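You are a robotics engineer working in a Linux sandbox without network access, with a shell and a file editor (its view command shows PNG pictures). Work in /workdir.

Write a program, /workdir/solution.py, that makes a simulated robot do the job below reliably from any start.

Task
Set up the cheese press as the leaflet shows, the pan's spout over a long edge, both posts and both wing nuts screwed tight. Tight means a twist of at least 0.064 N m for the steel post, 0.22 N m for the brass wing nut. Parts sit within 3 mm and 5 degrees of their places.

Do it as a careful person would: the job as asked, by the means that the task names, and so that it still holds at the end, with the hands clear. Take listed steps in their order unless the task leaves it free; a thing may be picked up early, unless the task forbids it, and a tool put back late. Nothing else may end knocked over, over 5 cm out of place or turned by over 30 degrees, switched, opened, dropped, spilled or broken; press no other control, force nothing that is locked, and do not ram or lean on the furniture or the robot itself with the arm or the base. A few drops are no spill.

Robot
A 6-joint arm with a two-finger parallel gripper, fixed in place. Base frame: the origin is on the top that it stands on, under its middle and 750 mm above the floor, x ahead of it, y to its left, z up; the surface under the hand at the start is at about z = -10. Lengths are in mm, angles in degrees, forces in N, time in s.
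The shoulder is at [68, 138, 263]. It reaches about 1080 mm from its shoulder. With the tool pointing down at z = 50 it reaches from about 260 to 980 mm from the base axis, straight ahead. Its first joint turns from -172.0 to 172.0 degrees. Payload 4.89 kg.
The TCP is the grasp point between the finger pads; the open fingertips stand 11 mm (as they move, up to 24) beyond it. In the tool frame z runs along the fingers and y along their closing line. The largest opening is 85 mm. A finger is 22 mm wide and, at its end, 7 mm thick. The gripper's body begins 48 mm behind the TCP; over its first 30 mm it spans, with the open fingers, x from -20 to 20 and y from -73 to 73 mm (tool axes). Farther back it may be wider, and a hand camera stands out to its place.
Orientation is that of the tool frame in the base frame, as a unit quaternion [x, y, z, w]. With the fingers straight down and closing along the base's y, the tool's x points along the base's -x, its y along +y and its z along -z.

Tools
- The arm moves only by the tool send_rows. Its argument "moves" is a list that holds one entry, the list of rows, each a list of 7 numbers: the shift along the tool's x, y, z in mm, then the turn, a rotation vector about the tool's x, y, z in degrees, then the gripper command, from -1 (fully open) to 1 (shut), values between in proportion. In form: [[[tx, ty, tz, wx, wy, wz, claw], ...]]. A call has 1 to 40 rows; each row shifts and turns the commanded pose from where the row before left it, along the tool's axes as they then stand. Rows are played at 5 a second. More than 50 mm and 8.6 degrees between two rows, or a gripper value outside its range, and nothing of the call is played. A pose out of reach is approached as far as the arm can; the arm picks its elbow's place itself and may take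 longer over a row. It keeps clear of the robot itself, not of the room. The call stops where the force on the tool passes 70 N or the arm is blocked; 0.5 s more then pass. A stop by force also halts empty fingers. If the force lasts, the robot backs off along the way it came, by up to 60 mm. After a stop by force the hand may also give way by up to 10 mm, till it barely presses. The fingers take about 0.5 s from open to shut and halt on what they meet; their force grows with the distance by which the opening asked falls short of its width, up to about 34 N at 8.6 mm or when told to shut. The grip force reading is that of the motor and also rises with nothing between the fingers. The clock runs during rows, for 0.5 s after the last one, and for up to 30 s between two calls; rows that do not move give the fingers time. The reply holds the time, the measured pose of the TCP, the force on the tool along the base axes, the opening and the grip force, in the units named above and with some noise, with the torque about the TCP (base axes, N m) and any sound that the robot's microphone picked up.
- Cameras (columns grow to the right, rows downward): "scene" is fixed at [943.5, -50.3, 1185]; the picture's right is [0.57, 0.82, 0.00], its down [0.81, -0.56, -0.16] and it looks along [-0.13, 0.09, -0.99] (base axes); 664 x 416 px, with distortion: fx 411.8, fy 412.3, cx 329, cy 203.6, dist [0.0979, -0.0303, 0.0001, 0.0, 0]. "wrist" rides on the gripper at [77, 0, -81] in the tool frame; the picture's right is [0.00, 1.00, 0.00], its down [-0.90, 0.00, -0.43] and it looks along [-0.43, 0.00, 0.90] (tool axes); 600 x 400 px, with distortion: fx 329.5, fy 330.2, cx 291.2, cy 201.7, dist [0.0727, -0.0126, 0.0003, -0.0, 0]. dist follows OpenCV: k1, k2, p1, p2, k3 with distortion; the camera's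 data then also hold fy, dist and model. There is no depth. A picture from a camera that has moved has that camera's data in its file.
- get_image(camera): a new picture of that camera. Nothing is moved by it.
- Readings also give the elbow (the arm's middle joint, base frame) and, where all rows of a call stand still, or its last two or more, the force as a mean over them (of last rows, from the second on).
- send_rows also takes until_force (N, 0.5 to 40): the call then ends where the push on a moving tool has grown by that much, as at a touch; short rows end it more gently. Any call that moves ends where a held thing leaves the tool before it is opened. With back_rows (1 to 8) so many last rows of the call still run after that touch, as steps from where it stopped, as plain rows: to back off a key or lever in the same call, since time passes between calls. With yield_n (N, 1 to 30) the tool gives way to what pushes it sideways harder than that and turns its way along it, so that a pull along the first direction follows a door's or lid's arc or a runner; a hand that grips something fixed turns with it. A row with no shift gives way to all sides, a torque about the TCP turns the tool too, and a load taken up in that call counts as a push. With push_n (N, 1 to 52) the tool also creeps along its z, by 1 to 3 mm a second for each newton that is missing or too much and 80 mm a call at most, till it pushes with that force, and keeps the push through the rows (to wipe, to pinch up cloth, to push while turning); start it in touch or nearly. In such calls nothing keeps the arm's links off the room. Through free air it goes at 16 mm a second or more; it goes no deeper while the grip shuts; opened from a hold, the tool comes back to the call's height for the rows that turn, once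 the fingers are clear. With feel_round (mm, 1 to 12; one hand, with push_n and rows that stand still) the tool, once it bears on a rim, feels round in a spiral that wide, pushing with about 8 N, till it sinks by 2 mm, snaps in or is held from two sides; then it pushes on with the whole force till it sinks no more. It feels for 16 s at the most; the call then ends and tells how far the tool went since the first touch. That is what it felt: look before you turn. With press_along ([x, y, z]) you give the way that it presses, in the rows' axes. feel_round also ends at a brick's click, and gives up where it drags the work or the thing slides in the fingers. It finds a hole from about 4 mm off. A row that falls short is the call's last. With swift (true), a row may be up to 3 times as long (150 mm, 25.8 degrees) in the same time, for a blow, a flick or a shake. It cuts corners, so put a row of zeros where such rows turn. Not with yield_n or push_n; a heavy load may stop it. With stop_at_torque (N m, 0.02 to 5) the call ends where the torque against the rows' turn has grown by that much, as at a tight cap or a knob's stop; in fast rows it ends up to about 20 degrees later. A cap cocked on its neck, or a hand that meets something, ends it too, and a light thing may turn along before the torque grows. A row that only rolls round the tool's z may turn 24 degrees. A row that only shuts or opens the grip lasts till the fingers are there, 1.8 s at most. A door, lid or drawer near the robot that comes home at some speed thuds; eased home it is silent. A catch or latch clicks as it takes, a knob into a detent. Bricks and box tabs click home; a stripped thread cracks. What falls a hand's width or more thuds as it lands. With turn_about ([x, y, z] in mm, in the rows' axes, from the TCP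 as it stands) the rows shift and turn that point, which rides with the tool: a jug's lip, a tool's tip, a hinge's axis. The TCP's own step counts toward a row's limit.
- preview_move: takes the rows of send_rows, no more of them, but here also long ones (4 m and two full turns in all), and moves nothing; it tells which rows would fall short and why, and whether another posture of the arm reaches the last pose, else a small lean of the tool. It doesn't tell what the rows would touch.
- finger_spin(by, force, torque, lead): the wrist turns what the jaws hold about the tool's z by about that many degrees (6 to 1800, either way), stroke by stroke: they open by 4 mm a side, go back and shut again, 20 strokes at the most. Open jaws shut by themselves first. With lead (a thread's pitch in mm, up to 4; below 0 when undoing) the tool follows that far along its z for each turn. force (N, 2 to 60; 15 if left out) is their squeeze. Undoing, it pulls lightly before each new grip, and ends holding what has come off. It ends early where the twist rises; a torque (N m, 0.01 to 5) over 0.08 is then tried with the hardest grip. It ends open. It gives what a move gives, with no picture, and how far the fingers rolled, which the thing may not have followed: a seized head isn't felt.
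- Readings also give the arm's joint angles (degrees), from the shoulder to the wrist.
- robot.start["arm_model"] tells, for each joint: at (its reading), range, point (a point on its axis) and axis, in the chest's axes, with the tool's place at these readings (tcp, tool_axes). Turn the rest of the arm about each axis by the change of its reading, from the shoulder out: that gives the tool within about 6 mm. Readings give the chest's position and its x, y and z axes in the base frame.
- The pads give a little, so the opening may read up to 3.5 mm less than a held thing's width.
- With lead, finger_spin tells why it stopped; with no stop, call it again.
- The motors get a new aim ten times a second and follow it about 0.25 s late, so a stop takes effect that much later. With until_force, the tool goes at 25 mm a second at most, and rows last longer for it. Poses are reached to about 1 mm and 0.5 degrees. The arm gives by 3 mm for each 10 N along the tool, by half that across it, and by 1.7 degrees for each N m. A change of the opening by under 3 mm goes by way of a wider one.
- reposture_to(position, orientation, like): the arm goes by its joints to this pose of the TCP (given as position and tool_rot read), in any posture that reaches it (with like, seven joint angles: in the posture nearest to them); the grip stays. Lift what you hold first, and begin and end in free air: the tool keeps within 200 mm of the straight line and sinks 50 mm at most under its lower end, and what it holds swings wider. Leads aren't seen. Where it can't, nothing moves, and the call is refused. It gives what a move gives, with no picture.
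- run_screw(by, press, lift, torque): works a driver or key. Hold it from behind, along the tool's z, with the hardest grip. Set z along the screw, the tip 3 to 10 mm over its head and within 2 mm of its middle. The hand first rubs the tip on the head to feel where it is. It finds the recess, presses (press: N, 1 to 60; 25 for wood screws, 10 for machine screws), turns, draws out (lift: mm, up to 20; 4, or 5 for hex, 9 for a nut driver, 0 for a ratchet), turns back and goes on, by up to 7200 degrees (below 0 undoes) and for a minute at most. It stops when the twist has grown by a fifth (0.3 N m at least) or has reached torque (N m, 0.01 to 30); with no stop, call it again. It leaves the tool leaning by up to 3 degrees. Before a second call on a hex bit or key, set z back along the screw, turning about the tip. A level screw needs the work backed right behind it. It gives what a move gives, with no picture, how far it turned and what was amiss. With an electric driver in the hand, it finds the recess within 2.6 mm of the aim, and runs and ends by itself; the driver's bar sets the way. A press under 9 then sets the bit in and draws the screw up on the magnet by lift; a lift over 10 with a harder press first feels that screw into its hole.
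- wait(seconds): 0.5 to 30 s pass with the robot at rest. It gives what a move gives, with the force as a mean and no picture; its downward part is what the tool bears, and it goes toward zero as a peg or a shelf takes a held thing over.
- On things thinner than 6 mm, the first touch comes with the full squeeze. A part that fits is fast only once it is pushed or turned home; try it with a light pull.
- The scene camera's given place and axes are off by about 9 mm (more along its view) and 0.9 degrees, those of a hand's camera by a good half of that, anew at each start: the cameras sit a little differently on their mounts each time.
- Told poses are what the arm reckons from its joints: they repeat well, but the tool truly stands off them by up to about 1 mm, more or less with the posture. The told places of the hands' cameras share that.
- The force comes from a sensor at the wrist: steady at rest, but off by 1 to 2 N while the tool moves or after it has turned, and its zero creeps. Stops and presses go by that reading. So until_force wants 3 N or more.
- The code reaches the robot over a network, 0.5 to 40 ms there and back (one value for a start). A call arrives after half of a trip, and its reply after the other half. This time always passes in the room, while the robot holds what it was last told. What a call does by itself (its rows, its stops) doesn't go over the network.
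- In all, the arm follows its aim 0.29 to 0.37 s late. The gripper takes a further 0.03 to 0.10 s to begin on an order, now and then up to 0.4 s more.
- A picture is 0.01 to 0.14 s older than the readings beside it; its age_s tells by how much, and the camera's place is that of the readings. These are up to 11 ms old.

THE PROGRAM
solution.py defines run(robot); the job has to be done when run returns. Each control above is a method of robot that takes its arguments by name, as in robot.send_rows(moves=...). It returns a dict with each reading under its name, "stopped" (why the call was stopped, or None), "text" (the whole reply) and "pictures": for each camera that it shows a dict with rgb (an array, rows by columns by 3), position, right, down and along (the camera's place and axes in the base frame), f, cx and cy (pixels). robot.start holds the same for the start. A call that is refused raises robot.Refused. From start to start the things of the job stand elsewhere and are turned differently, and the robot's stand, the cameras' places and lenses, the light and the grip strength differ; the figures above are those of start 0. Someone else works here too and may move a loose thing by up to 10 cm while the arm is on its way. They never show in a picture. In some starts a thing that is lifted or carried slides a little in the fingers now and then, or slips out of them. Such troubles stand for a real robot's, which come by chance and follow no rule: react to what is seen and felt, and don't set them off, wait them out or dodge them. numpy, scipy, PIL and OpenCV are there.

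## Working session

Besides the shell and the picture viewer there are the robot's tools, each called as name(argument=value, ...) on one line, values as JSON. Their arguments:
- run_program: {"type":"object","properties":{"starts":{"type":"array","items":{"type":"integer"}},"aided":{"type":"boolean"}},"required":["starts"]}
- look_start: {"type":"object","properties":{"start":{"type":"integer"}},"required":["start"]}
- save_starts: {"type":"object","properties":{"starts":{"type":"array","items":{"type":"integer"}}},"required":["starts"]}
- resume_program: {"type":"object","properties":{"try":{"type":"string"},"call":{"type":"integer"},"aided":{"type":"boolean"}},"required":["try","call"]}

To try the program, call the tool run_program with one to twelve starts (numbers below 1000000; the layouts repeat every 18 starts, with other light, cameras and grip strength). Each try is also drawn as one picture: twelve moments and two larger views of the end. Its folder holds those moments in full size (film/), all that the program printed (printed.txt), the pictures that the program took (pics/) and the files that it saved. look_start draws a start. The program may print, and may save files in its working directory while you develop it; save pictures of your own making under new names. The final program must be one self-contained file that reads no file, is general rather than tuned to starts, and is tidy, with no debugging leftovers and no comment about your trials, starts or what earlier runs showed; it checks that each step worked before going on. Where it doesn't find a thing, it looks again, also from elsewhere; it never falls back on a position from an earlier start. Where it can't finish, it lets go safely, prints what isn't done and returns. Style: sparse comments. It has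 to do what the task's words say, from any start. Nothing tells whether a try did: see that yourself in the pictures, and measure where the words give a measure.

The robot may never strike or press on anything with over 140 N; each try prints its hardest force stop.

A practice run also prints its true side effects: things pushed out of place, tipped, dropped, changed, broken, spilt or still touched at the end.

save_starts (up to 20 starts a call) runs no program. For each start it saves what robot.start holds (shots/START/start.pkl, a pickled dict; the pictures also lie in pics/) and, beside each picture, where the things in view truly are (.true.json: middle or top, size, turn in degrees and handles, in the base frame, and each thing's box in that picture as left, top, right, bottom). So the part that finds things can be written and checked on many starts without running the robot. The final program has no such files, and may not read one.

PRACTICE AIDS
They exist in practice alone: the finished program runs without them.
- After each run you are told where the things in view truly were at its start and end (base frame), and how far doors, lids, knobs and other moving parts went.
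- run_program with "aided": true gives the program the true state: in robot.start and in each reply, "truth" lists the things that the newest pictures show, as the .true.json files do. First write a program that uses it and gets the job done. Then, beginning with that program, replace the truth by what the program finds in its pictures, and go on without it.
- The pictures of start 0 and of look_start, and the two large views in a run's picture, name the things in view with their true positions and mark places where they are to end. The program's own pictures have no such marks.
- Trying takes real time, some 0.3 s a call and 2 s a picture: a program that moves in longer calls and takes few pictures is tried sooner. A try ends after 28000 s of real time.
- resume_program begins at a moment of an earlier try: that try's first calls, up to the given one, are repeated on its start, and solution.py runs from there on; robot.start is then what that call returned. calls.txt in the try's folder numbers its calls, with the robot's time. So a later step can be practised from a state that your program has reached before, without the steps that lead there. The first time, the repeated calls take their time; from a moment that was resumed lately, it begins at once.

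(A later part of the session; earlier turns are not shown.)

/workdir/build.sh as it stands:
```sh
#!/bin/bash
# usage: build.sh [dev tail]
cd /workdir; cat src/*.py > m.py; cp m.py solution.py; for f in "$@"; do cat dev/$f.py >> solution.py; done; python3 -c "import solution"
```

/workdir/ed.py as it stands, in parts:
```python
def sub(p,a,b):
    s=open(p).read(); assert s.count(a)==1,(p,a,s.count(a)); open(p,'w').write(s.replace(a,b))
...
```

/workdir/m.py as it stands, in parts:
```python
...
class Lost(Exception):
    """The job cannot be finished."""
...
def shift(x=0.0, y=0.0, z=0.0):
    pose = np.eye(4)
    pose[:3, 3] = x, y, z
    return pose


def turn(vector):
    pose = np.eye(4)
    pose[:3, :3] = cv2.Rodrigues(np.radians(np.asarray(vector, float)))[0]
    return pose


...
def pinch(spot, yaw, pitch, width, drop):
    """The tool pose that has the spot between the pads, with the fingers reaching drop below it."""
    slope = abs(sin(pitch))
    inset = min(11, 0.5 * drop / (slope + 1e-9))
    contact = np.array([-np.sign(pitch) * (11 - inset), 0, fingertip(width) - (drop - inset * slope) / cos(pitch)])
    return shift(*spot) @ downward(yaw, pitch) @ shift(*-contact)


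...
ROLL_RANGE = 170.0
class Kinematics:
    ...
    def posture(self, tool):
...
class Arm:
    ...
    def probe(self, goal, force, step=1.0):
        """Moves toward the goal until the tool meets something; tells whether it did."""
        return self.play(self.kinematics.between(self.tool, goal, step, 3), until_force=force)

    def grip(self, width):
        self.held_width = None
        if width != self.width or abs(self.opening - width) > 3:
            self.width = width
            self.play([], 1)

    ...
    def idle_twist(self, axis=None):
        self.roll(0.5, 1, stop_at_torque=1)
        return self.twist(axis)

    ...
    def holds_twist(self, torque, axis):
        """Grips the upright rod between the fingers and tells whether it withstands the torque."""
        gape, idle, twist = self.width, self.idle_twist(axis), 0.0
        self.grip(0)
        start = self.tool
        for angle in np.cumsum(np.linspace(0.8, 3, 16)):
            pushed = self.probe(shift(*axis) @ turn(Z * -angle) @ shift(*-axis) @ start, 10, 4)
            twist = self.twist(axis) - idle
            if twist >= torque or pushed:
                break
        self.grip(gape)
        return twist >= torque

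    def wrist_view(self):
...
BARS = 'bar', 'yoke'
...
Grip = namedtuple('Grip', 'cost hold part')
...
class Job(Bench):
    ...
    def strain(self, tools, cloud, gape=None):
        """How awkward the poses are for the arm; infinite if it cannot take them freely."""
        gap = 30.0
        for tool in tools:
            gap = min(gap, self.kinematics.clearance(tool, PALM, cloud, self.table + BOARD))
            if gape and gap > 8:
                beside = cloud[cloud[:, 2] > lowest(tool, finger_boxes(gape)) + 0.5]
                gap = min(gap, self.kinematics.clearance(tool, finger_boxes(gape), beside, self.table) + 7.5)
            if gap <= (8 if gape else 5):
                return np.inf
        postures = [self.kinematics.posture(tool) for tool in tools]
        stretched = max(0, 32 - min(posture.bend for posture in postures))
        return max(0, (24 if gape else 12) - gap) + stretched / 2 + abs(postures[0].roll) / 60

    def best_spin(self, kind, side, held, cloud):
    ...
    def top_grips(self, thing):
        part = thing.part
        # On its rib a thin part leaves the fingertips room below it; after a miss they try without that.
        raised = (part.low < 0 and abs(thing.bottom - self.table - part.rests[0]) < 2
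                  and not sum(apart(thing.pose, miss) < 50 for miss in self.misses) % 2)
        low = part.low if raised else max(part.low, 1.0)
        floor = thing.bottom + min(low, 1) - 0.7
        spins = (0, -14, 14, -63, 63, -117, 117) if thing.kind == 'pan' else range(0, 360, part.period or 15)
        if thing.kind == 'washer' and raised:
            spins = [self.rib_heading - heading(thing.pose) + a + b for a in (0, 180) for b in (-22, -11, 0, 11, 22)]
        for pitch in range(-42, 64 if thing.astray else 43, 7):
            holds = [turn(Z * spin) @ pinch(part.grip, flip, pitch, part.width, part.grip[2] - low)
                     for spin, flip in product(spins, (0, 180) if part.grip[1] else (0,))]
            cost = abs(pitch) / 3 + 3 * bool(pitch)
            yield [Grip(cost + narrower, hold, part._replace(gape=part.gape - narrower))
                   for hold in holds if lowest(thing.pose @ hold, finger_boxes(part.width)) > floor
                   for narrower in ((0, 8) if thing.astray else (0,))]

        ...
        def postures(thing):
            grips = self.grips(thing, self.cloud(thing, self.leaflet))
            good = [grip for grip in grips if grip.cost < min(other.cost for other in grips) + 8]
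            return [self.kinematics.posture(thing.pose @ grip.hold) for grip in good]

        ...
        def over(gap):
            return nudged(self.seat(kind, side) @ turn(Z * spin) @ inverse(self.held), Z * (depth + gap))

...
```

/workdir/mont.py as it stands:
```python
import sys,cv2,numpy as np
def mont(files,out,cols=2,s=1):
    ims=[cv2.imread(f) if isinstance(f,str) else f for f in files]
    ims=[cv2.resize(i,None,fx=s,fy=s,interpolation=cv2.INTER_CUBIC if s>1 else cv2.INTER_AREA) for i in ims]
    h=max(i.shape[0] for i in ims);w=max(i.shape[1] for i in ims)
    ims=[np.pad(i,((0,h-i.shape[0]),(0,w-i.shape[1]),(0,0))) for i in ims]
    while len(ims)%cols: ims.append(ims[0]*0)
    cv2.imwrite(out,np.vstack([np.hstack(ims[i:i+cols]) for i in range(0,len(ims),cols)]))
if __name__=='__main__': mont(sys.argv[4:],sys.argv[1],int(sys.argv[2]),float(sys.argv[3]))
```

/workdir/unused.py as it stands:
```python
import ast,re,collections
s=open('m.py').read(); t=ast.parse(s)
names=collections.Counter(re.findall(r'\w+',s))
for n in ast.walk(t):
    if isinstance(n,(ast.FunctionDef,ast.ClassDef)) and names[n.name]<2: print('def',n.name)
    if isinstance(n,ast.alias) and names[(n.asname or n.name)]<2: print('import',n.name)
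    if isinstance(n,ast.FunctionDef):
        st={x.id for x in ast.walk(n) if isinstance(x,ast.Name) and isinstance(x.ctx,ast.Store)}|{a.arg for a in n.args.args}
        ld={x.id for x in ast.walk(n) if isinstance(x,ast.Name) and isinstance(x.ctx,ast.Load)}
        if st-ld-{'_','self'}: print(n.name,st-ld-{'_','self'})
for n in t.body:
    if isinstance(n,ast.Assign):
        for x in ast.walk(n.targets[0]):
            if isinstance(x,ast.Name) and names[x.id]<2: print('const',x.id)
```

```bash
cd /workdir && ls runs/027_start143 && cat dev/log.py && cat > zz.py <<'E'
import re,glob,numpy as np
rows=[]
pat=re.compile(r'^(\d+) ([\d.]+) _?\w*<?(\S+) .*?\[(.*?)\] F \[(.*?)\] tz (\S+) o (\S+) j6 (\S+)')
d=[];ends=[]
for f in sorted(glob.glob('runs/02[0-7]_*/log.txt')):
    L=[]
    for l in open(f):
        w=l.split()
        if len(w)>5 and w[0].isdigit() and ' F [' in l and ' tz ' in l:
            F=np.array([float(x) for x in l.split(' F [')[1].split(']')[0].split()])
            L.append((w[2],F,float(w[w.index('tz')+1]),float(w[w.index('o')+1]),float(w[w.index('j6')+1])))
    n=0
    for i in range(2,len(L)):
        if 'grip<close_views' in L[i][0] and 'withdraw' in L[i-1][0]:
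            d.append([*(L[i][1]-L[i-1][1]),L[i][2]-L[i-1][2],*L[i][1],L[i][2]])
        if 'probe<holds' in L[i][0]: n+=1
        if 'grip<holds_twist' in L[i][0] and L[i][3]>30:
            ends.append((f.split('/')[1],n,round((L[i-1][2]+L[i-2][2])/2,3),L[i][2],L[i-1][1].round(1),L[i][1].round(1)));n=0
d=np.array(d);print(len(d),d.std(0).round(3))
for e in ends: print(*e)
E
python3 zz.py
```

```text
calls.txt
film
film.png
log.txt
p0002.pkl
p0003.pkl
p0006.pkl
p0009.pkl
p0012.pkl
p0015.pkl
p0018.pkl
p0021.pkl
p0024.pkl
p0027.pkl
p0030.pkl
p0033.pkl
p0036.pkl
p0039.pkl
p0042.pkl
p0045.pkl
p0048.pkl
p0051.pkl
p0064.pkl
p0067.pkl
p0071.pkl
p0074.pkl
p0081.pkl
p0089.pkl
p0155.pkl
p0158.pkl
p0162.pkl
p0165.pkl
p0172.pkl
p0180.pkl
p0272.pkl
p0275.pkl
p0279.pkl
p0282.pkl
p0290.pkl
p0302.pkl
p0305.pkl
p0309.pkl
p0312.pkl
p0319.pkl
p0330.pkl
p0333.pkl
p0337.pkl
p0340.pkl
p0347.pkl
p0360.pkl
p0363.pkl
p0367.pkl
p0370.pkl
p0378.pkl
p0391.pkl
p0394.pkl
p0398.pkl
p0401.pkl
p0408.pkl
p0421.pkl
p0424.pkl
p0428.pkl
p0431.pkl
p0439.pkl
p0452.pkl
p0455.pkl
p0459.pkl
p0462.pkl
p0470.pkl
p0483.pkl
p0486.pkl
p0490.pkl
p0493.pkl
p0500.pkl
p0513.pkl
p0516.pkl
p0520.pkl
p0523.pkl
p0531.pkl
p0544.pkl
p0547.pkl
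p0551.pkl
p0554.pkl
p0562.pkl
p0575.pkl
p0578.pkl
p0582.pkl
p0585.pkl
p0593.pkl
p0605.pkl
p0608.pkl
p0612.pkl
p0615.pkl
p0623.pkl
p0631.pkl
p0655.pkl
p0658.pkl
p0662.pkl
p0672.pkl
p0677.pkl
p0682.pkl
p0687.pkl
p0692.pkl
p0697.pkl
p0703.pkl
p0708.pkl
p0713.pkl
p0718.pkl
p0723.pkl
p0728.pkl
p0733.pkl
p0738.pkl
p0743.pkl
p0746.pkl
p0750.pkl
p0758.pkl
p0764.pkl
p0769.pkl
p0774.pkl
p0779.pkl
p0786.pkl
p0791.pkl
p0796.pkl
p0801.pkl
p0806.pkl
p0811.pkl
p0816.pkl
p0821.pkl
p0826.pkl
p0829.pkl
p0833.pkl
p0872.pkl
p0915.pkl
p0919.pkl
p0979.pkl
p1001.pkl
p1005.pkl
p1025.pkl
p1030.pkl
p1033.pkl
p1036.pkl
p1039.pkl
p1042.pkl
p1045.pkl
p1058.pkl
pics
printed.txt
solution.py
start.pkl


import pickle, time, os, json
np.set_printoptions(precision=1, suppress=True, linewidth=200)
NAMES = {'marble press bed': 'bed', 'drip pan': 'pan', 'cheese mold': 'mold', 'follower disc': 'follower', 'pusher block': 'pusher',
         'maple press bar': 'bar', 'coil spring': 'spring', 'walnut yoke': 'yoke', 'brass washer': 'washer', 'steel post': 'post',
         'brass wing nut': 'nut', 'cheese press leaflet': 'leaflet'}
STD = {'text', 'truth', 'pictures', 'position', 'tool_rot', 'contact_force', 'torque', 'opening', 'finger_force', 'joint angles', 'elbow',
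       'chest position', 'chest axes', 'time_s', "joints allow a turn about the tool's z of", 'mean force'}


class Logged:
    def __init__(self, robot):
        self.r, self.start, self.Refused, self.last = robot, robot.start, robot.Refused, robot.start
        self.n = 0
        self.f = open('log.txt', 'w')
        self.truth = robot.start.get('truth', [])
        self.job = None
        pickle.dump(robot.start, open('start.pkl', 'wb'))

    def say(self, *a):
        print(*a, file=self.f, flush=True)

    def __getattr__(self, name):
        def call(**kw):
            import sys
            out = getattr(self.r, name)(**kw)
            self.n += 1
            fr, st = sys._getframe(1), []
            while fr and fr.f_code.co_name != 'run':
                st.append(fr.f_code.co_name); fr = fr.f_back
            st = [s for s in st if s not in ('call', 'play', 'wrist_view', 'wrapped')][:3]
            if name == 'get_image':
                self.truth = out.get('truth', [])
                o = dict(out, last={k: v for k, v in self.last.items() if k not in ('pictures', 'truth')}, stack=st)
                j = self.job
                if j:
                    o['state'] = j.dev_state()
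                o['pictures'] = {c: dict(p, rgb=cv2.imencode('.png', p['rgb'])[1]) for c, p in out['pictures'].items()}
                pickle.dump(o, open(f'p{self.n:04d}.pkl', 'wb'))
                self.say(self.n, 'PIC', kw['camera'], '<'.join(st))
            elif name == 'preview_move':
                if 'fall short' in out['text']:
                    self.say('  ## preview', '<'.join(st), out['text'][:200])
            else:
                self.last = out
                ex = ' '.join(f'{k[:40]}={str(v)[:70]}' for k, v in out.items() if k not in STD and v is not None and not k.startswith('stopped in'))
                self.say(self.n, out.get('time_s'), '<'.join(st), *[f'{k}={v}' for k, v in kw.items() if k != 'moves'],
                         str([out.get('position'), 'F', out.get('mean force', out.get('contact_force')), 'tz', out['torque'][2], 'o', out['opening'], 'j6', out['joint angles'][6]]).replace(', ', ' ').replace("'", '')[1:-1], ex)
            return out
        return call
450 [0.266 0.201 0.213 0.017 0.572 1.106 1.306 0.033]
020_start108 3 0.155 0.07 [-1.4  1.   0. ] [-0.6 -0.   0.2]
020_start108 2 0.215 0.04 [-0.8 -1.   0.1] [-0.  -0.3  0.1]
020_start109 1 0.215 -0.04 [-0.3 -0.5 -0.1] [-0.4  0.  -0.1]
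020_start109 1 0.165 -0.01 [ 0.3 -0.1  0.1] [0.1 0.  0.2]
020_start110 1 0.22 -0.03 [-0.2 -0.4  0.1] [ 0.  -0.   0.1]
020_start110 1 0.18 0.03 [ 0.9 -3.5  0. ] [ 0.6 -1.2  0.1]
020_start111 1 0.125 0.01 [ 0.  -0.7 -0. ] [ 0.2 -0.5 -0.2]
020_start111 4 0.205 0.03 [-1.1 -3.5  0.5] [-0.3 -1.2  0.3]
020_start112 1 0.15 0.06 [-0.1 -0.3 -0.4] [-0.6 -0.2 -0.3]
020_start112 1 0.25 0.06 [ 0.  -0.5  0.5] [-0.1 -0.3  0. ]
020_start113 1 0.185 -0.04 [-0.5 -0.9  2.4] [0.2 0.  0.5]
020_start113 1 0.13 -0.02 [-0.2 -0.  -0. ] [-0.2  0.2 -0.2]
020_start114 2 0.18 0.0 [-0.8 -0.4  0.6] [-0.2 -0.3  0.5]
020_start114 1 0.15 -0.02 [-0.3 -0.2  0.1] [0.1 0.  0.1]
020_start115 1 0.345 -0.03 [-0.3 -1.   0.4] [0.3 0.  0.3]
020_start115 2 0.19 0.0 [-0.6  0.5  2.8] [-0.2  0.3  0.6]
020_start116 1 0.145 0.03 [-2.3 -4.5  0.7] [-0.4 -0.4  0.2]
020_start116 2 0.145 0.05 [-3.7  1.9 -0.3] [-1.1  0.1 -0.3]
020_start117 1 0.29 -0.01 [-0.2 -0.8  0. ] [ 0.1 -0.3 -0.1]
020_start117 1 0.165 0.01 [-0.2 -0.2  0.1] [ 0.  -0.1  0.1]
020_start118 1 0.25 0.01 [-0.5  0.1 -0.1] [ 0.   0.1 -0.4]
020_start118 3 0.13 0.02 [-3.5 -3.7  0.1] [ 0.1 -0.4 -0.7]
020_start119 1 0.29 -0.01 [-0.4 -1.  -0. ] [-0.  -0.2 -0.2]
020_start119 1 0.17 -0.03 [ 0.4 -0.4  0.3] [0.3 0.2 0.3]
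021_start120 1 0.22 0.0 [-0.3 -0.8  0.2] [-0.5 -0.2 -0. ]
021_start120 1 0.11 0.03 [ 0.2 -0.6  0.4] [ 0.1 -0.3  0.3]
021_start121 1 0.17 0.05 [-0.1 -0.8 -0.1] [ 0.  -0.6 -0. ]
021_start121 11 0.195 0.02 [-2.5  2.   0.2] [-0.8  0.3  0.1]
021_start122 1 0.425 -0.02 [-0.8  3.6  2.7] [ 0.1  0.5 -0.1]
021_start122 1 0.195 0.01 [-0.4 -0.4  0. ] [ 0. -0.  0.]
021_start123 1 0.265 0.02 [-0.4 -0.9  0. ] [-0.7 -0.2 -0.2]
021_start123 1 0.19 0.02 [ 0.1 -0.7  0.5] [ 0.4 -0.2 -0.3]
021_start124 5 0.105 0.02 [-3.1 -1.2 -0.3] [-0.8 -0.4 -0.2]
021_start124 4 0.125 -0.01 [ 0.  -0.2 -0.6] [-0.2 -0.  -0.7]
021_start125 2 0.145 0.03 [-0.2 -0.7  0. ] [-0.2 -0.3 -0.5]
021_start125 13 0.165 0.02 [ 2.2 -2.2  2.7] [-0.3 -0.3 -0.3]
021_start126 1 0.155 0.01 [0.2 4.4 2.8] [0.2 0.3 0.3]
021_start126 1 0.14 0.01 [-0.3 -0.4  0.2] [ 0.  -0.1  0.1]
021_start127 1 0.14 0.03 [-3.2 -3.8  0.2] [-0.  -0.1  0.2]
021_start127 1 0.13 0.03 [-0.1 -0.6  2.5] [ 0.3 -0.6  0.8]
021_start128 6 0.135 0.0 [-0.8 -0.5  0.2] [ 0.6 -0.6 -0.4]
021_start128 3 0.11 0.01 [-0.2 -0.2 -0.3] [-0.2 -0.2 -0.2]
021_start129 1 0.05 0.02 [-0.2 -0.1 -0.1] [-0.1 -0.1 -0.2]
021_start129 2 0.19 0.08 [ 0.2 -1.   0.1] [-0.4 -0.8 -0.3]
021_start130 1 0.215 0.0 [ 0.3 -0.8  0.2] [ 0.1 -0.2  0.1]
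021_start130 1 0.25 0.01 [-0.1 -0.6 -0.2] [-0.2 -0.2 -0.2]
021_start131 2 0.125 0.01 [-3.2  1.1  0.3] [-0.5  0.1 -0.2]
021_start131 3 0.125 -0.02 [0.2 0.4 0.2] [0.  0.3 0. ]
023_start54 4 0.255 0.02 [-2.4  3.3  3.7] [-0.3  0.4  0.6]
023_start54 5 0.22 -0.05 [-0.4  3.2  0.2] [ 0.2  0.9 -0. ]
023_start55 2 0.12 0.04 [-3.5  0.8  3.5] [-0.1 -0.5  0.3]
023_start55 4 0.175 0.03 [-2.2  0.4  0.2] [ 0.  -0.2  0.3]
023_start56 1 0.185 0.0 [-0.4 -0.1  0. ] [-0.2  0.1 -0.2]
023_start56 1 0.225 0.0 [-0.  -0.2 -0.1] [ 0.2  0.  -0.2]
023_start57 2 0.11 0.0 [-3.4 -1.4  0.7] [-0.6 -0.3  0.1]
023_start57 1 0.11 0.01 [-0.5  0.5 -0.1] [ 0.1  0.1 -0.2]
023_start58 13 0.24 -0.05 [-1.  -5.5  2.8] [ 0.6  0.  -0.1]
023_start58 1 0.205 0.04 [-1.3 -0.8  0.6] [-0.8 -0.6  0.4]
023_start61 2 0.09 -0.05 [ 1.8 -3.2  0.2] [ 0.7 -0.4  0.3]
023_start61 1 0.29 -0.02 [ 0.5 -0.4 -0. ] [0.2 0.2 0.1]
023_start62 1 0.065 0.04 [-2.6 -3.1  0.2] [-1.2 -0.7 -0.2]
023_start62 2 0.125 0.04 [ 0.2 -0.4 -0.2] [ 0.4 -0.4 -0.3]
023_start63 10 0.31 0.02 [-1.1  4.  -0.2] [-0.3  0.  -0.2]
023_start63 1 0.1 0.01 [ 0.3 -0.4  0.5] [ 0.3 -0.2  0.4]
023_start64 1 0.37 -0.08 [0.2 0.2 2.6] [0.1 0.2 0.2]
023_start64 1 0.17 0.04 [ 0.1 -0.7  2.5] [ 0.4 -0.5  0.2]
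023_start66 6 0.145 0.07 [-2.6 -3.3 -0.1] [-1.1 -1.  -0.3]
023_start66 7 0.185 0.0 [ 1.2 -0.2  3.4] [ 0.2  0.1 -0.3]
024_start72 7 0.145 0.02 [-4.1 -0.2 -0. ] [-0.7 -0.2 -0.2]
024_start72 3 0.12 0.01 [ 0.2 -4.6  0.1] [ 0.2 -0.4 -0.1]
024_start74 1 0.18 -0.02 [-0.5 -0.1 -0.3] [-0.  -0.1 -0.4]
024_start74 4 0.145 0.02 [0.1 0.1 0. ] [ 0.1  0.  -0. ]
024_start75 2 0.26 0.0 [-0.  -0.3 -0.5] [-0.  -0.2 -0.4]
024_start75 1 0.225 0.0 [-0.4 -0.1 -0.4] [-0.1  0.2 -0.1]
024_start76 1 0.085 0.02 [-0.  -0.4  0.1] [-0.  -0.1  0. ]
024_start76 1 0.145 0.01 [-1.6  3.6  0.2] [-0.6  0.6 -0.2]
024_start79 1 0.23 -0.03 [-0.2 -1.   0. ] [ 0.2 -0.3  0.2]
024_start79 1 0.095 0.01 [ 0.1 -0.5  0.2] [ 0.1 -0.3  0.1]
024_start80 1 0.195 0.06 [-0.1 -1.1 -0.1] [ 0.1 -0.8 -0.3]
024_start80 1 0.125 0.02 [-0.2  0.2 -0. ] [-0.   0.3 -0.1]
024_start81 5 0.12 0.02 [-3.5 -1.3 -0. ] [-0.7 -0.4 -0.3]
024_start81 2 0.165 0.07 [ 0.1 -0.7 -0.3] [ 0.2 -0.7 -0.2]
024_start82 1 0.18 0.01 [-0.1 -0.5  0.1] [-0.2 -0.2 -0.1]
024_start82 6 -0.065 0.01 [ 2.1  2.3 -1.5] [ 0.3  0.3 -0.7]
024_start82 10 0.285 -0.05 [-2.4  1.7  2.5] [-0.4  0.5  0.4]
024_start84 1 0.27 0.03 [-0.4 -1.2 -0.1] [-0.1 -0.6  0.2]
024_start84 1 0.22 0.01 [ 0.  -0.8  0.4] [ 0.  -0.3  0.4]
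024_start85 1 0.185 0.02 [-0.4 -0.8 -0. ] [-0.1 -0.2 -0.1]
024_start85 1 0.17 0.0 [-3.   1.3  2.5] [ 0.   0.  -0.2]
024_start88 1 0.235 -0.05 [-2.4 -3.1  0.4] [-0.4 -0.4  0.2]
024_start88 1 0.18 0.06 [-2.3  1.5  0.4] [-0.5  0.1 -0.2]
027_start100 1 0.16 0.0 [-0.  -0.2  0. ] [ 0. -0. -0.]
027_start100 1 0.135 -0.01 [-0.3 -0.7  2.7] [-0.1 -0.1  0.8]
027_start101 10 0.24 -0.02 [-3.9 -1.2  4.7] [-0.  -0.2  0.3]
027_start101 6 0.215 0.11 [-6.6  1.8  1.5] [-0.3 -0.9  0.5]
027_start137 3 0.265 0.01 [-3.  -0.4  0.5] [ 0.3 -0.7 -0.2]
027_start137 1 0.125 0.02 [-0.1  0.2  0.2] [ 0.5 -0.1  0. ]
027_start143 2 0.14 0.08 [-2.9 -4.2  0.3] [-0.4 -0.6  0.2]
027_start143 11 0.115 0.0 [ 3.2 -5.8 -0.1] [ 0.1 -0.1  0. ]
027_start93 1 0.215 0.0 [1.6 2.3 2.5] [0.4 0.6 0.6]
027_start93 1 0.2 -0.01 [-0.2 -0.5 -0. ] [ 0.1 -0.1  0. ]
027_start94 1 0.12 -0.06 [-1.4 -3.7  0.1] [ 0.6 -0.1 -0. ]
027_start94 9 0.235 0.06 [-4.8 -1.   0.7] [-0.3 -0.6  0.2]
027_start97 1 0.22 0.03 [-0.5 -0.5  2.9] [-0.1 -0.2  0.8]
027_start97 1 0.23 0.06 [ 0.1 -0.8  0. ] [ 0.  -0.6 -0.1]
027_start98 2 0.16 0.01 [-1.7  2.5  0.5] [-0.3  0.4  0.1]
027_start98 2 0.145 0.05 [-1.  -0.1  0.3] [ 0.2 -0.4  0.3]
027_start99 1 0.18 0.03 [-0.2 -0.5  0.1] [-0.2 -0.4 -0.1]
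027_start99 1 0.135 0.03 [-3.   0.7  0.1] [-0.6  0.  -0.2]
```

```bash
cd /workdir && cat ed.py && ls shots | tr '\n' ' ' && nproc && python3 - <<'E'
from ed import *
sub(D,'''        gape, idle, twist = self.width, self.idle_twist(axis), 0.0
        self.grip(0)
        start = self.tool
        for angle in np.cumsum(np.linspace(0.8, 3, 16)):
            pushed = self.probe(shift(*axis) @ turn(Z * -angle) @ shift(*-axis) @ start, 10, 4)
            twist = self.twist(axis) - idle
            if twist >= torque or pushed:
                break
        self.grip(gape)
        return twist >= torque
''','''        gape, idle, twists = self.width, self.idle_twist(axis), [0.0]
        self.grip(0)
        start = self.tool
        for angle in np.cumsum(np.linspace(0.8, 3, 16)):
            pushed = self.probe(shift(*axis) @ turn(Z * -angle) @ shift(*-axis) @ start, 10, 4)
            twists.append(self.twist(axis) - idle)
            # With a leaning hand the readings scatter, so one alone counts only if it is far over.
            firm = min(twists[-2:]) >= torque or twists[-1] >= 2 * torque
            if firm or pushed:
                break
        self.grip(gape)
        return firm
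''')
sub(F,'''        return max(0, (24 if gape else 12) - gap) + stretched / 2 + abs(postures[0].roll) / 60
''','''        wound = max(0, max(abs(posture.roll) for posture in postures) - ROLL_RANGE + 12)
        return max(0, (24 if gape else 12) - gap) + stretched / 2 + 5 * wound + abs(postures[0].roll) / 60
''')
E
grep -n "def pinch" -A14 src/*.py
```

```text
def sub(p,a,b):
    s=open(p).read(); assert s.count(a)==1,(p,a,s.count(a)); open(p,'w').write(s.replace(a,b))
def between(p,a,b,new):
    s=open(p).read(); i=s.index(a); j=s.index(b,i) if b else len(s); open(p,'w').write(s[:i]+new+s[j:])
A,B,C,D,E,F=['src/'+n+'.py' for n in 'a_shapes b_vision c_arm d_hand e_bench f_job'.split()]
0 1 10 11 12 13 14 15 16 17 2 3 4 5 6 7 8 9 2
src/a_shapes.py:297:def pinch(spot, yaw, pitch, width, drop):
src/a_shapes.py-298-    """The tool pose that has the spot between the pads, with the fingers reaching drop below it."""
src/a_shapes.py-299-    slope = abs(sin(pitch))
src/a_shapes.py-300-    inset = min(11, 0.5 * drop / (slope + 1e-9))
src/a_shapes.py-301-    contact = np.array([-np.sign(pitch) * (11 - inset), 0, fingertip(width) - (drop - inset * slope) / cos(pitch)])
src/a_shapes.py-302-    return shift(*spot) @ downward(yaw, pitch) @ shift(*-contact)
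src/a_shapes.py-303-
src/a_shapes.py-304-
src/a_shapes.py-305-def lowest(pose, boxes):
src/a_shapes.py-306-    return min(apply(pose, box.corners)[:, 2].min() for box in boxes)
src/a_shapes.py-307-
src/a_shapes.py-308-
src/a_shapes.py-309-@lru_cache
src/a_shapes.py-310-def finger_boxes(opening):
src/a_shapes.py-311-    half, tip = opening / 2, fingertip(opening)
```

```bash
cd /workdir && python3 - <<'E'
from ed import *
sub(F,'''        for pitch in range(-42, 64 if thing.astray else 43, 7):
            holds = [turn(Z * spin) @ pinch(part.grip, flip, pitch, part.width, part.grip[2] - low)
                     for spin, flip in product(spins, (0, 180) if part.grip[1] else (0,))]
            cost = abs(pitch) / 3 + 3 * bool(pitch)
            yield [Grip(cost + narrower, hold, part._replace(gape=part.gape - narrower))
''','''        asides = (0, 32) if thing.astray and thing.kind in BARS else (0,)
        for pitch, aside in product(range(-42, 64 if thing.astray else 43, 7), asides):
            spot = part.grip - X * aside
            holds = [turn(Z * spin) @ pinch(spot, flip, pitch, part.width, spot[2] - low)
                     for spin, flip in product(spins, (0, 180) if spot[1] else (0,))]
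            cost = abs(pitch) / 3 + 3 * bool(pitch) + aside / 2
            yield [Grip(cost + narrower, hold, part._replace(grip=spot, gape=part.gape - narrower))
''')
E
./build.sh && python3 unused.py; awk 'length>120' m.py; time python3 pl.py 027_start100:437:yoke:0; cp final_025.py solution.py
```

```text
limbs {'step', 'eye'}
limbs {'step', 'eye'}
skin {'step'}
limbs {'step', 'eye'}
crossed {'ray'}
027_start100:437:yoke:0 0.65 5
   grip cost 44 w 30 spot [-50.   0.   6.] lean 3 in 7 0s
   fits (np.float64(5.2483158766407305), 180)
real	0m26.092s
user	0m26.226s
sys	0m0.056s
```

```bash
cd /workdir && cat off.py | head -20; (timeout 560 python3 t.py 0 1 2 3 4 5 6 7 8 > v/t_a.txt 2>&1 & timeout 560 python3 t.py 9 10 11 12 13 14 15 16 17 > v/t_b.txt 2>&1; wait); cat v/t_a.txt v/t_b.txt | cut -c1-420
```

```text
import pickle, glob, time, sys, os
from m import *
from mont import mont
np.set_printoptions(precision=2, suppress=True, linewidth=200)
NAMES = {'marble press bed': 'bed', 'drip pan': 'pan', 'cheese mold': 'mold', 'follower disc': 'follower', 'pusher block': 'pusher',
         'maple press bar': 'bar', 'coil spring': 'spring', 'walnut yoke': 'yoke', 'brass washer': 'washer', 'steel post': 'post',
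         'brass wing nut': 'nut', 'cheese press leaflet': 'leaflet'}
def truth(lst):
    out=[]
    for t in lst:
        k=NAMES.get(t['name'])
        if not k: continue
        P=shift(*t['centre'][:2],t['foot_top_z'][0])@turn(Z*t.get('yaw',0))
        if k=='pan': P=P@shift(0,11.5,0)
        out.append((k,P))
    return out
def mkview(o,cam,camera):
    p=dict(o['pictures'][cam])
    if p['rgb'].ndim<3: p['rgb']=cv2.imdecode(p['rgb'],1)
    if cam=='scene': return View(p,told_pose(p),Camera(np.eye(4)))
0 leaflet [0. 0.] 0 8 spring[l0 b86 r-40 g21 c2] spring[l0 b88 r134 g19 c2] yoke[l14 b66 r-79 g30 c4] 23
1 leaflet [20. 20.] -24 9 post[l21 b43 r4 g30 c0] pan[l7 b152 r-2 g30 c4] spring[l0 b82 r140 g17 c1] washer[l21 b26 r-10 g18 c1] washer[l35 b30 r-23 g26 c1] nut[l7 b34 r-31 g30 c0] 21
2 leaflet [0. 0.] 0 10 yoke[l7 b69 r-81 g22 c5] 25
3 leaflet [0. 0.] 0 9 bar[l0 b55 r-84 g22 c7] spring[l0 b88 r89 g13 c1] yoke[l14 b66 r-79 g30 c5] 24
4 leaflet [0. 0.] 0 10 bar[l0 b55 r-84 g21 c7] spring[l0 b88 r89 g22 c1] yoke[l7 b69 r-81 g23 c5] 26
5 leaflet [0. 0.] 0 9 spring[l0 b88 r89 g16 c1] yoke[l14 b66 r-79 g30 c5] 25
6 leaflet [0. 0.] 0 10 spring[l0 b88 r89 g14 c1] yoke[l14 b66 r-79 g30 c5] 25
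7 leaflet [0. 0.] 0 8 post[l21 b43 r4 g30 c0] pan[l7 b154 r2 g30 c4] spring[l0 b70 r8 g22 c2] spring[l0 b82 r140 g20 c1] washer[l28 b33 r-33 g25 c0] washer[l35 b30 r-23 g25 c1] nut[l7 b35 r-31 g30 c0] 20
8 leaflet [0. 0.] 0 9 post[l21 b43 r4 g30 c0] pan[l7 b148 r0 g30 c4] spring[l0 b70 r-6 g14 c1] spring[l0 b82 r140 g18 c1] washer[l21 b21 r-33 g15 c0] washer[l35 b25 r-35 g20 c0] nut[l7 b34 r-31 g29 c0] 20
9 leaflet [0. 0.] -24 6 post[l21 b43 r4 g30 c0] pan[l7 b148 r1 g30 c4] spring[l0 b70 r8 g21 c2] spring[l0 b82 r140 g21 c1] washer[l28 b33 r-33 g23 c0] washer[l35 b30 r-23 g24 c1] nut[l7 b34 r-31 g30 c0] 17
10 leaflet [0. 0.] 0 9 bar[l0 b52 r97 g22 c7] spring[l0 b88 r59 g16 c1] 24
11 leaflet [0. 0.] 0 9 post[l21 b43 r4 g30 c0] pan[l7 b148 r0 g30 c4] spring[l0 b82 r140 g20 c1] spring[l7 b63 r22 g27 c0] washer[l28 b27 r-45 g13 c0] washer[l35 b25 r-35 g15 c0] nut[l0 b53 r-33 g23 c0] nut[l7 b34 r-31 g30 c0] 21
12 leaflet [0. 0.] -12 10 post[l14 b32 r-11 g30 c1] pan[l7 b147 r-4 g30 c4] spring[l0 b82 r140 g17 c1] washer[l28 b37 r-10 g20 c0] washer[l35 b32 r-12 g26 c1] nut[l7 b35 r-31 g26 c0] 24
13 leaflet [0. 0.] -8 9 post[l21 b43 r4 g30 c0] pan[l7 b153 r3 g30 c4] spring[l0 b70 r8 g19 c2] spring[l0 b82 r155 g17 c2] washer[l28 b37 r-10 g20 c0] washer[l35 b32 r-12 g26 c1] nut[l7 b35 r-31 g30 c0] 21
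14 leaflet [0. 0.] -12 9 post[l21 b43 r4 g30 c0] pan[l7 b152 r2 g30 c4] spring[l7 b63 r7 g22 c1] spring[l0 b82 r110 g17 c1] yoke[l0 b56 r-39 g21 c4] washer[l35 b27 r-57 g17 c1] washer[l35 b25 r-35 g10 c0] nut[l7 b43 r-32 g30 c0] nut[l7 b34 r-31 g30 c0] 21
15 leaflet [0. 0.] 0 9 post[l21 b43 r4 g30 c0] pan[l7 b151 r0 g30 c4] spring[l0 b70 r8 g22 c2] washer[l21 b26 r-10 g16 c0] washer[l35 b30 r-23 g26 c1] nut[l7 b35 r-31 g30 c0] 21
16 leaflet [0. 0.] 0 10 bar[l0 b55 r-84 g23 c7] spring[l0 b88 r89 g20 c1] yoke[l14 b66 r-79 g30 c5] 25
17 leaflet [ 0. 10.] -24 9 post[l21 b43 r4 g30 c0] pan[l7 b152 r0 g30 c4] spring[l0 b70 r8 g21 c2] spring[l0 b82 r140 g17 c1] washer[l28 b33 r-33 g22 c0] washer[l35 b30 r-23 g25 c1] nut[l7 b34 r-31 g30 c0] 22
```

```bash
cd /workdir && cat dev/full.py; head -5 runs/025_start132/calls.txt; cat runs/025_start132/printed.txt
```

```text
def run(robot):
    import traceback
    robot = Logged(robot)
    job = Job(robot)
    robot.job = job
    job.dev_state = lambda: dict(things=[(t.kind, t.pose.copy(), t.fitted) for t in job.things], mount=job.arm.camera.mount.copy(), table=job.table,
                                 held=job.held, load=job.load.kind if job.load else None)
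    g = globals()
    t0 = time.process_time()

    def true_of(kind, pose):
        c = []
        for t in robot.truth:
            if NAMES.get(t['name']) == kind:
                P = shift(*t['centre'][:2], t['foot_top_z'][0]) @ turn(Z * t['yaw'])
                c.append((P @ shift(0, 11.5 * (kind == 'pan')), t['tilt']))
        if not c:
            return ''
        P, tl = min(c, key=lambda a: apart(a[0], pose))
        return f'ERR {pose[:3, 3] - P[:3, 3]} yaw {wrap(heading(pose) - heading(P), 180):.1f} tilt {tl}'

    last = {}

    def spy(name):
        f = g[name]
        def wrapped(*a, **k):
            r = f(*a, **k)
            last.setdefault(name, []).append(r)
            return r
        g[name] = wrapped
    spy('fit'); spy('judge'); spy('best_of')

    def hook(name, after):
        f = getattr(job, name)
        def wrapped(*a, **k):
            last.clear()
            before = dict(held=job.held, bed=job.bed.pose if job.bed else None, things=list(job.things))
            r = None
            try:
                r = f(*a, **k)
                return r
            finally:
                try:
                    robot.say('  ##', name, after(r, before, *a), f'cpu {time.process_time() - t0:.0f}')
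                except Exception as e:
                    robot.say('  ##', name, 'hook failed', repr(e))
        setattr(job, name, wrapped)
    sc = lambda s: f'{s.score:.2f}/{s.seen:.2f}'
    hook('pinpoint', lambda r, b, t, v: f"{t.kind} {sc(max(last['fit'], key=lambda s: s.score))} {t.pose[:3, 3]} {true_of(t.kind, t.pose)}")
    hook('lower', lambda r, b, seat, h, *a: f"{r} to {h} {(job.arm.tool @ job.held - seat)[:3, 3]} tilt {tilt(job.arm.tool @ job.held):.1f}")
    hook('scan', lambda r, b, *a: [f'{t.kind} {t.pose[:3, 3]} {true_of(t.kind, t.pose)[:24]}' for t in job.things if t not in b['things']])
    hook('slabs', lambda r, b, v, k, *a: f"{k} {[sc(s) for s in r[:3]]} {r[0].pose[:3, 3]} {heading(r[0].pose):.1f} {true_of(k, r[0].pose)}")
    hook('measure_bed', lambda r, b: f"{job.bed.pose[:3, 3]} {true_of('bed', job.bed.pose)} mount {(inverse(MOUNT) @ job.arm.camera.mount)[:3, 3]}")
    hook('track_bed', lambda r, b, v: f"{r} {sc(last['fit'][0])} d {(last['fit'][0].pose - b['bed'])[:2, 3]} {heading(last['fit'][0].pose) - heading(b['bed']):.2f} {true_of('bed', job.bed.pose)}")
    hook('track_load', lambda r, b, v, tr: f"{job.load.kind} {sc(last['judge'][1])} slid {sc(last['best_of'][-1])} d {(job.held - b['held'])[:3, 3]} {rotation_between(inverse(job.held), inverse(b['held']))} {true_of(job.load.kind, job.load.pose)}")
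    spy('spout_bearing')
    hook('inspect', lambda r, b, t, s, *a: f"{t.kind} {sc(last['fit'][-1])} off {(last['fit'][-1].pose - job.bed.pose @ shift(s * 95, 0, 25 + t.part.seat))[:3, 3]} {true_of(t.kind, t.pose)} {r} {last.get('spout_bearing', '')}")
    hook('choose', lambda r, b, k, s: f"{k} {s} at {r[0].pose[:3, 3]} lean {lean(r[0].pose @ r[1].hold):.0f} {np.array(job.kinematics.posture(r[0].pose @ r[1].hold)[:3])} in {lean(r[1].hold):.0f} w {r[1].part.width} c {r[1].cost:.0f}")
    hook('enter', lambda r, b, seat: f"{r} {(job.arm.tool @ job.held - seat)[:3, 3]}")
    hook('free_place_for_leaflet', lambda r, b: f"{(r - job.leaflet.pose)[:2, 3]} {heading(r) - heading(job.leaflet.pose):.0f}")
    def near(kind, pose):
        c = [(norm(apply(pose, SHAPES[kind].middle) - t['centre']), t['tilt']) for t in robot.truth if NAMES.get(t['name']) == kind]
        return 'e%.0f T%d' % min(c) if c else '-'
    hook('locate', lambda r, b, k, v, *a: f"{k} views {len(v)} " + '; '.join(f'{sc(s)} t{tilt(s.pose):.0f} {near(k, s.pose)}' for s in r[:4]))
    hook('polish', lambda r, b, k, *a: f"{k} {sc(r)} t{tilt(r.pose):.0f} {near(k, r.pose)}")
    hook('aim_wings', lambda r, b, n, v: f"{sc(last['best_of'][-1])} was {sc(last['fit'][9])} d {wrap(heading(last['fit'][9].pose) - heading(n.pose), 180):.0f} {true_of('nut', n.pose)}")
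    hook('gauge_nut', lambda r, b, s: f"{s} {r:.1f} {sc(last['best_of'][-1])} d {(last['best_of'][-1].pose - job.fitted['nut', s].pose)[:3, 3]}")
    hook('wrench_foot', lambda r, b, p: f"{r}")
    import builtins
    g['print'] = lambda *a, **k: builtins.print(*a, **k) if 'file' in k else (builtins.print(f'[{robot.n}]', *a), robot.say('  !!', *a))
    try:
        job.assemble()
    except (Trouble, Lost, robot.Refused) as trouble:
        print(f'Stopped: {trouble}')
    except Exception:
        print(traceback.format_exc()[-900:])
    print('Not done: ' + ', '.join(job.undone()) if job.undone() else 'done', f'cpu {time.process_time() - t0:.0f}')
1 1.1 s send_rows
2 1.1 s get_image
3 2.8 s get_image
4 5.9 s preview_move
5 8.6 s send_rows
The press is set up and tight.
```

```bash
cd /workdir && cat > dev/posts.py <<'E'


_install = Job.install


def _posts_only(self, kind, side):
    if kind != 'post':
        raise Lost('posts only')
    _install(self, kind, side)


Job.install = _posts_only
E
./build.sh log full posts && echo built
```

```text
built
```

```bash
cd /workdir && ls runs | tail -3 && tail -14 solution.py && diff -r src src_025 | head -70
```

```text
027_start97
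027_start98
027_start99
        print(traceback.format_exc()[-900:])
    print('Not done: ' + ', '.join(job.undone()) if job.undone() else 'done', f'cpu {time.process_time() - t0:.0f}')


_install = Job.install


def _posts_only(self, kind, side):
    if kind != 'post':
        raise Lost('posts only')
    _install(self, kind, side)


Job.install = _posts_only
diff -r src/d_hand.py src_025/d_hand.py
119c119
<         gape, idle, twists = self.width, self.idle_twist(axis), [0.0]
---
>         gape, idle, twist = self.width, self.idle_twist(axis), 0.0
124,127c124,125
<             twists.append(self.twist(axis) - idle)
<             # With a leaning hand the readings scatter, so one alone counts only if it is far over.
<             firm = min(twists[-2:]) >= torque or twists[-1] >= 2 * torque
<             if firm or pushed:
---
>             twist = self.twist(axis) - idle
>             if twist >= torque or pushed:
130c128
<         return firm
---
>         return twist >= torque
diff -r src/f_job.py src_025/f_job.py
56,57c56
<         wound = max(0, max(abs(posture.roll) for posture in postures) - ROLL_RANGE + 12)
<         return max(0, (24 if gape else 12) - gap) + stretched / 2 + 5 * wound + abs(postures[0].roll) / 60
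---
>         return max(0, (24 if gape else 12) - gap) + stretched / 2 + abs(postures[0].roll) / 60
87,93c86,90
<         asides = (0, 32) if thing.astray and thing.kind in BARS else (0,)
<         for pitch, aside in product(range(-42, 64 if thing.astray else 43, 7), asides):
<             spot = part.grip - X * aside
<             holds = [turn(Z * spin) @ pinch(spot, flip, pitch, part.width, spot[2] - low)
<                      for spin, flip in product(spins, (0, 180) if spot[1] else (0,))]
<             cost = abs(pitch) / 3 + 3 * bool(pitch) + aside / 2
<             yield [Grip(cost + narrower, hold, part._replace(grip=spot, gape=part.gape - narrower))
---
>         for pitch in range(-42, 64 if thing.astray else 43, 7):
>             holds = [turn(Z * spin) @ pinch(part.grip, flip, pitch, part.width, part.grip[2] - low)
>                      for spin, flip in product(spins, (0, 180) if part.grip[1] else (0,))]
>             cost = abs(pitch) / 3 + 3 * bool(pitch)
>             yield [Grip(cost + narrower, hold, part._replace(gape=part.gape - narrower))
287c284
<         end = max(1.0, 1.5 - part.low) if self.load.kind in ('spring', 'washer') else -25.0
---
>         end = max(1.0, 1.5 - part.low) if self.load.kind in ('spring', 'washer') else -7.0
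```

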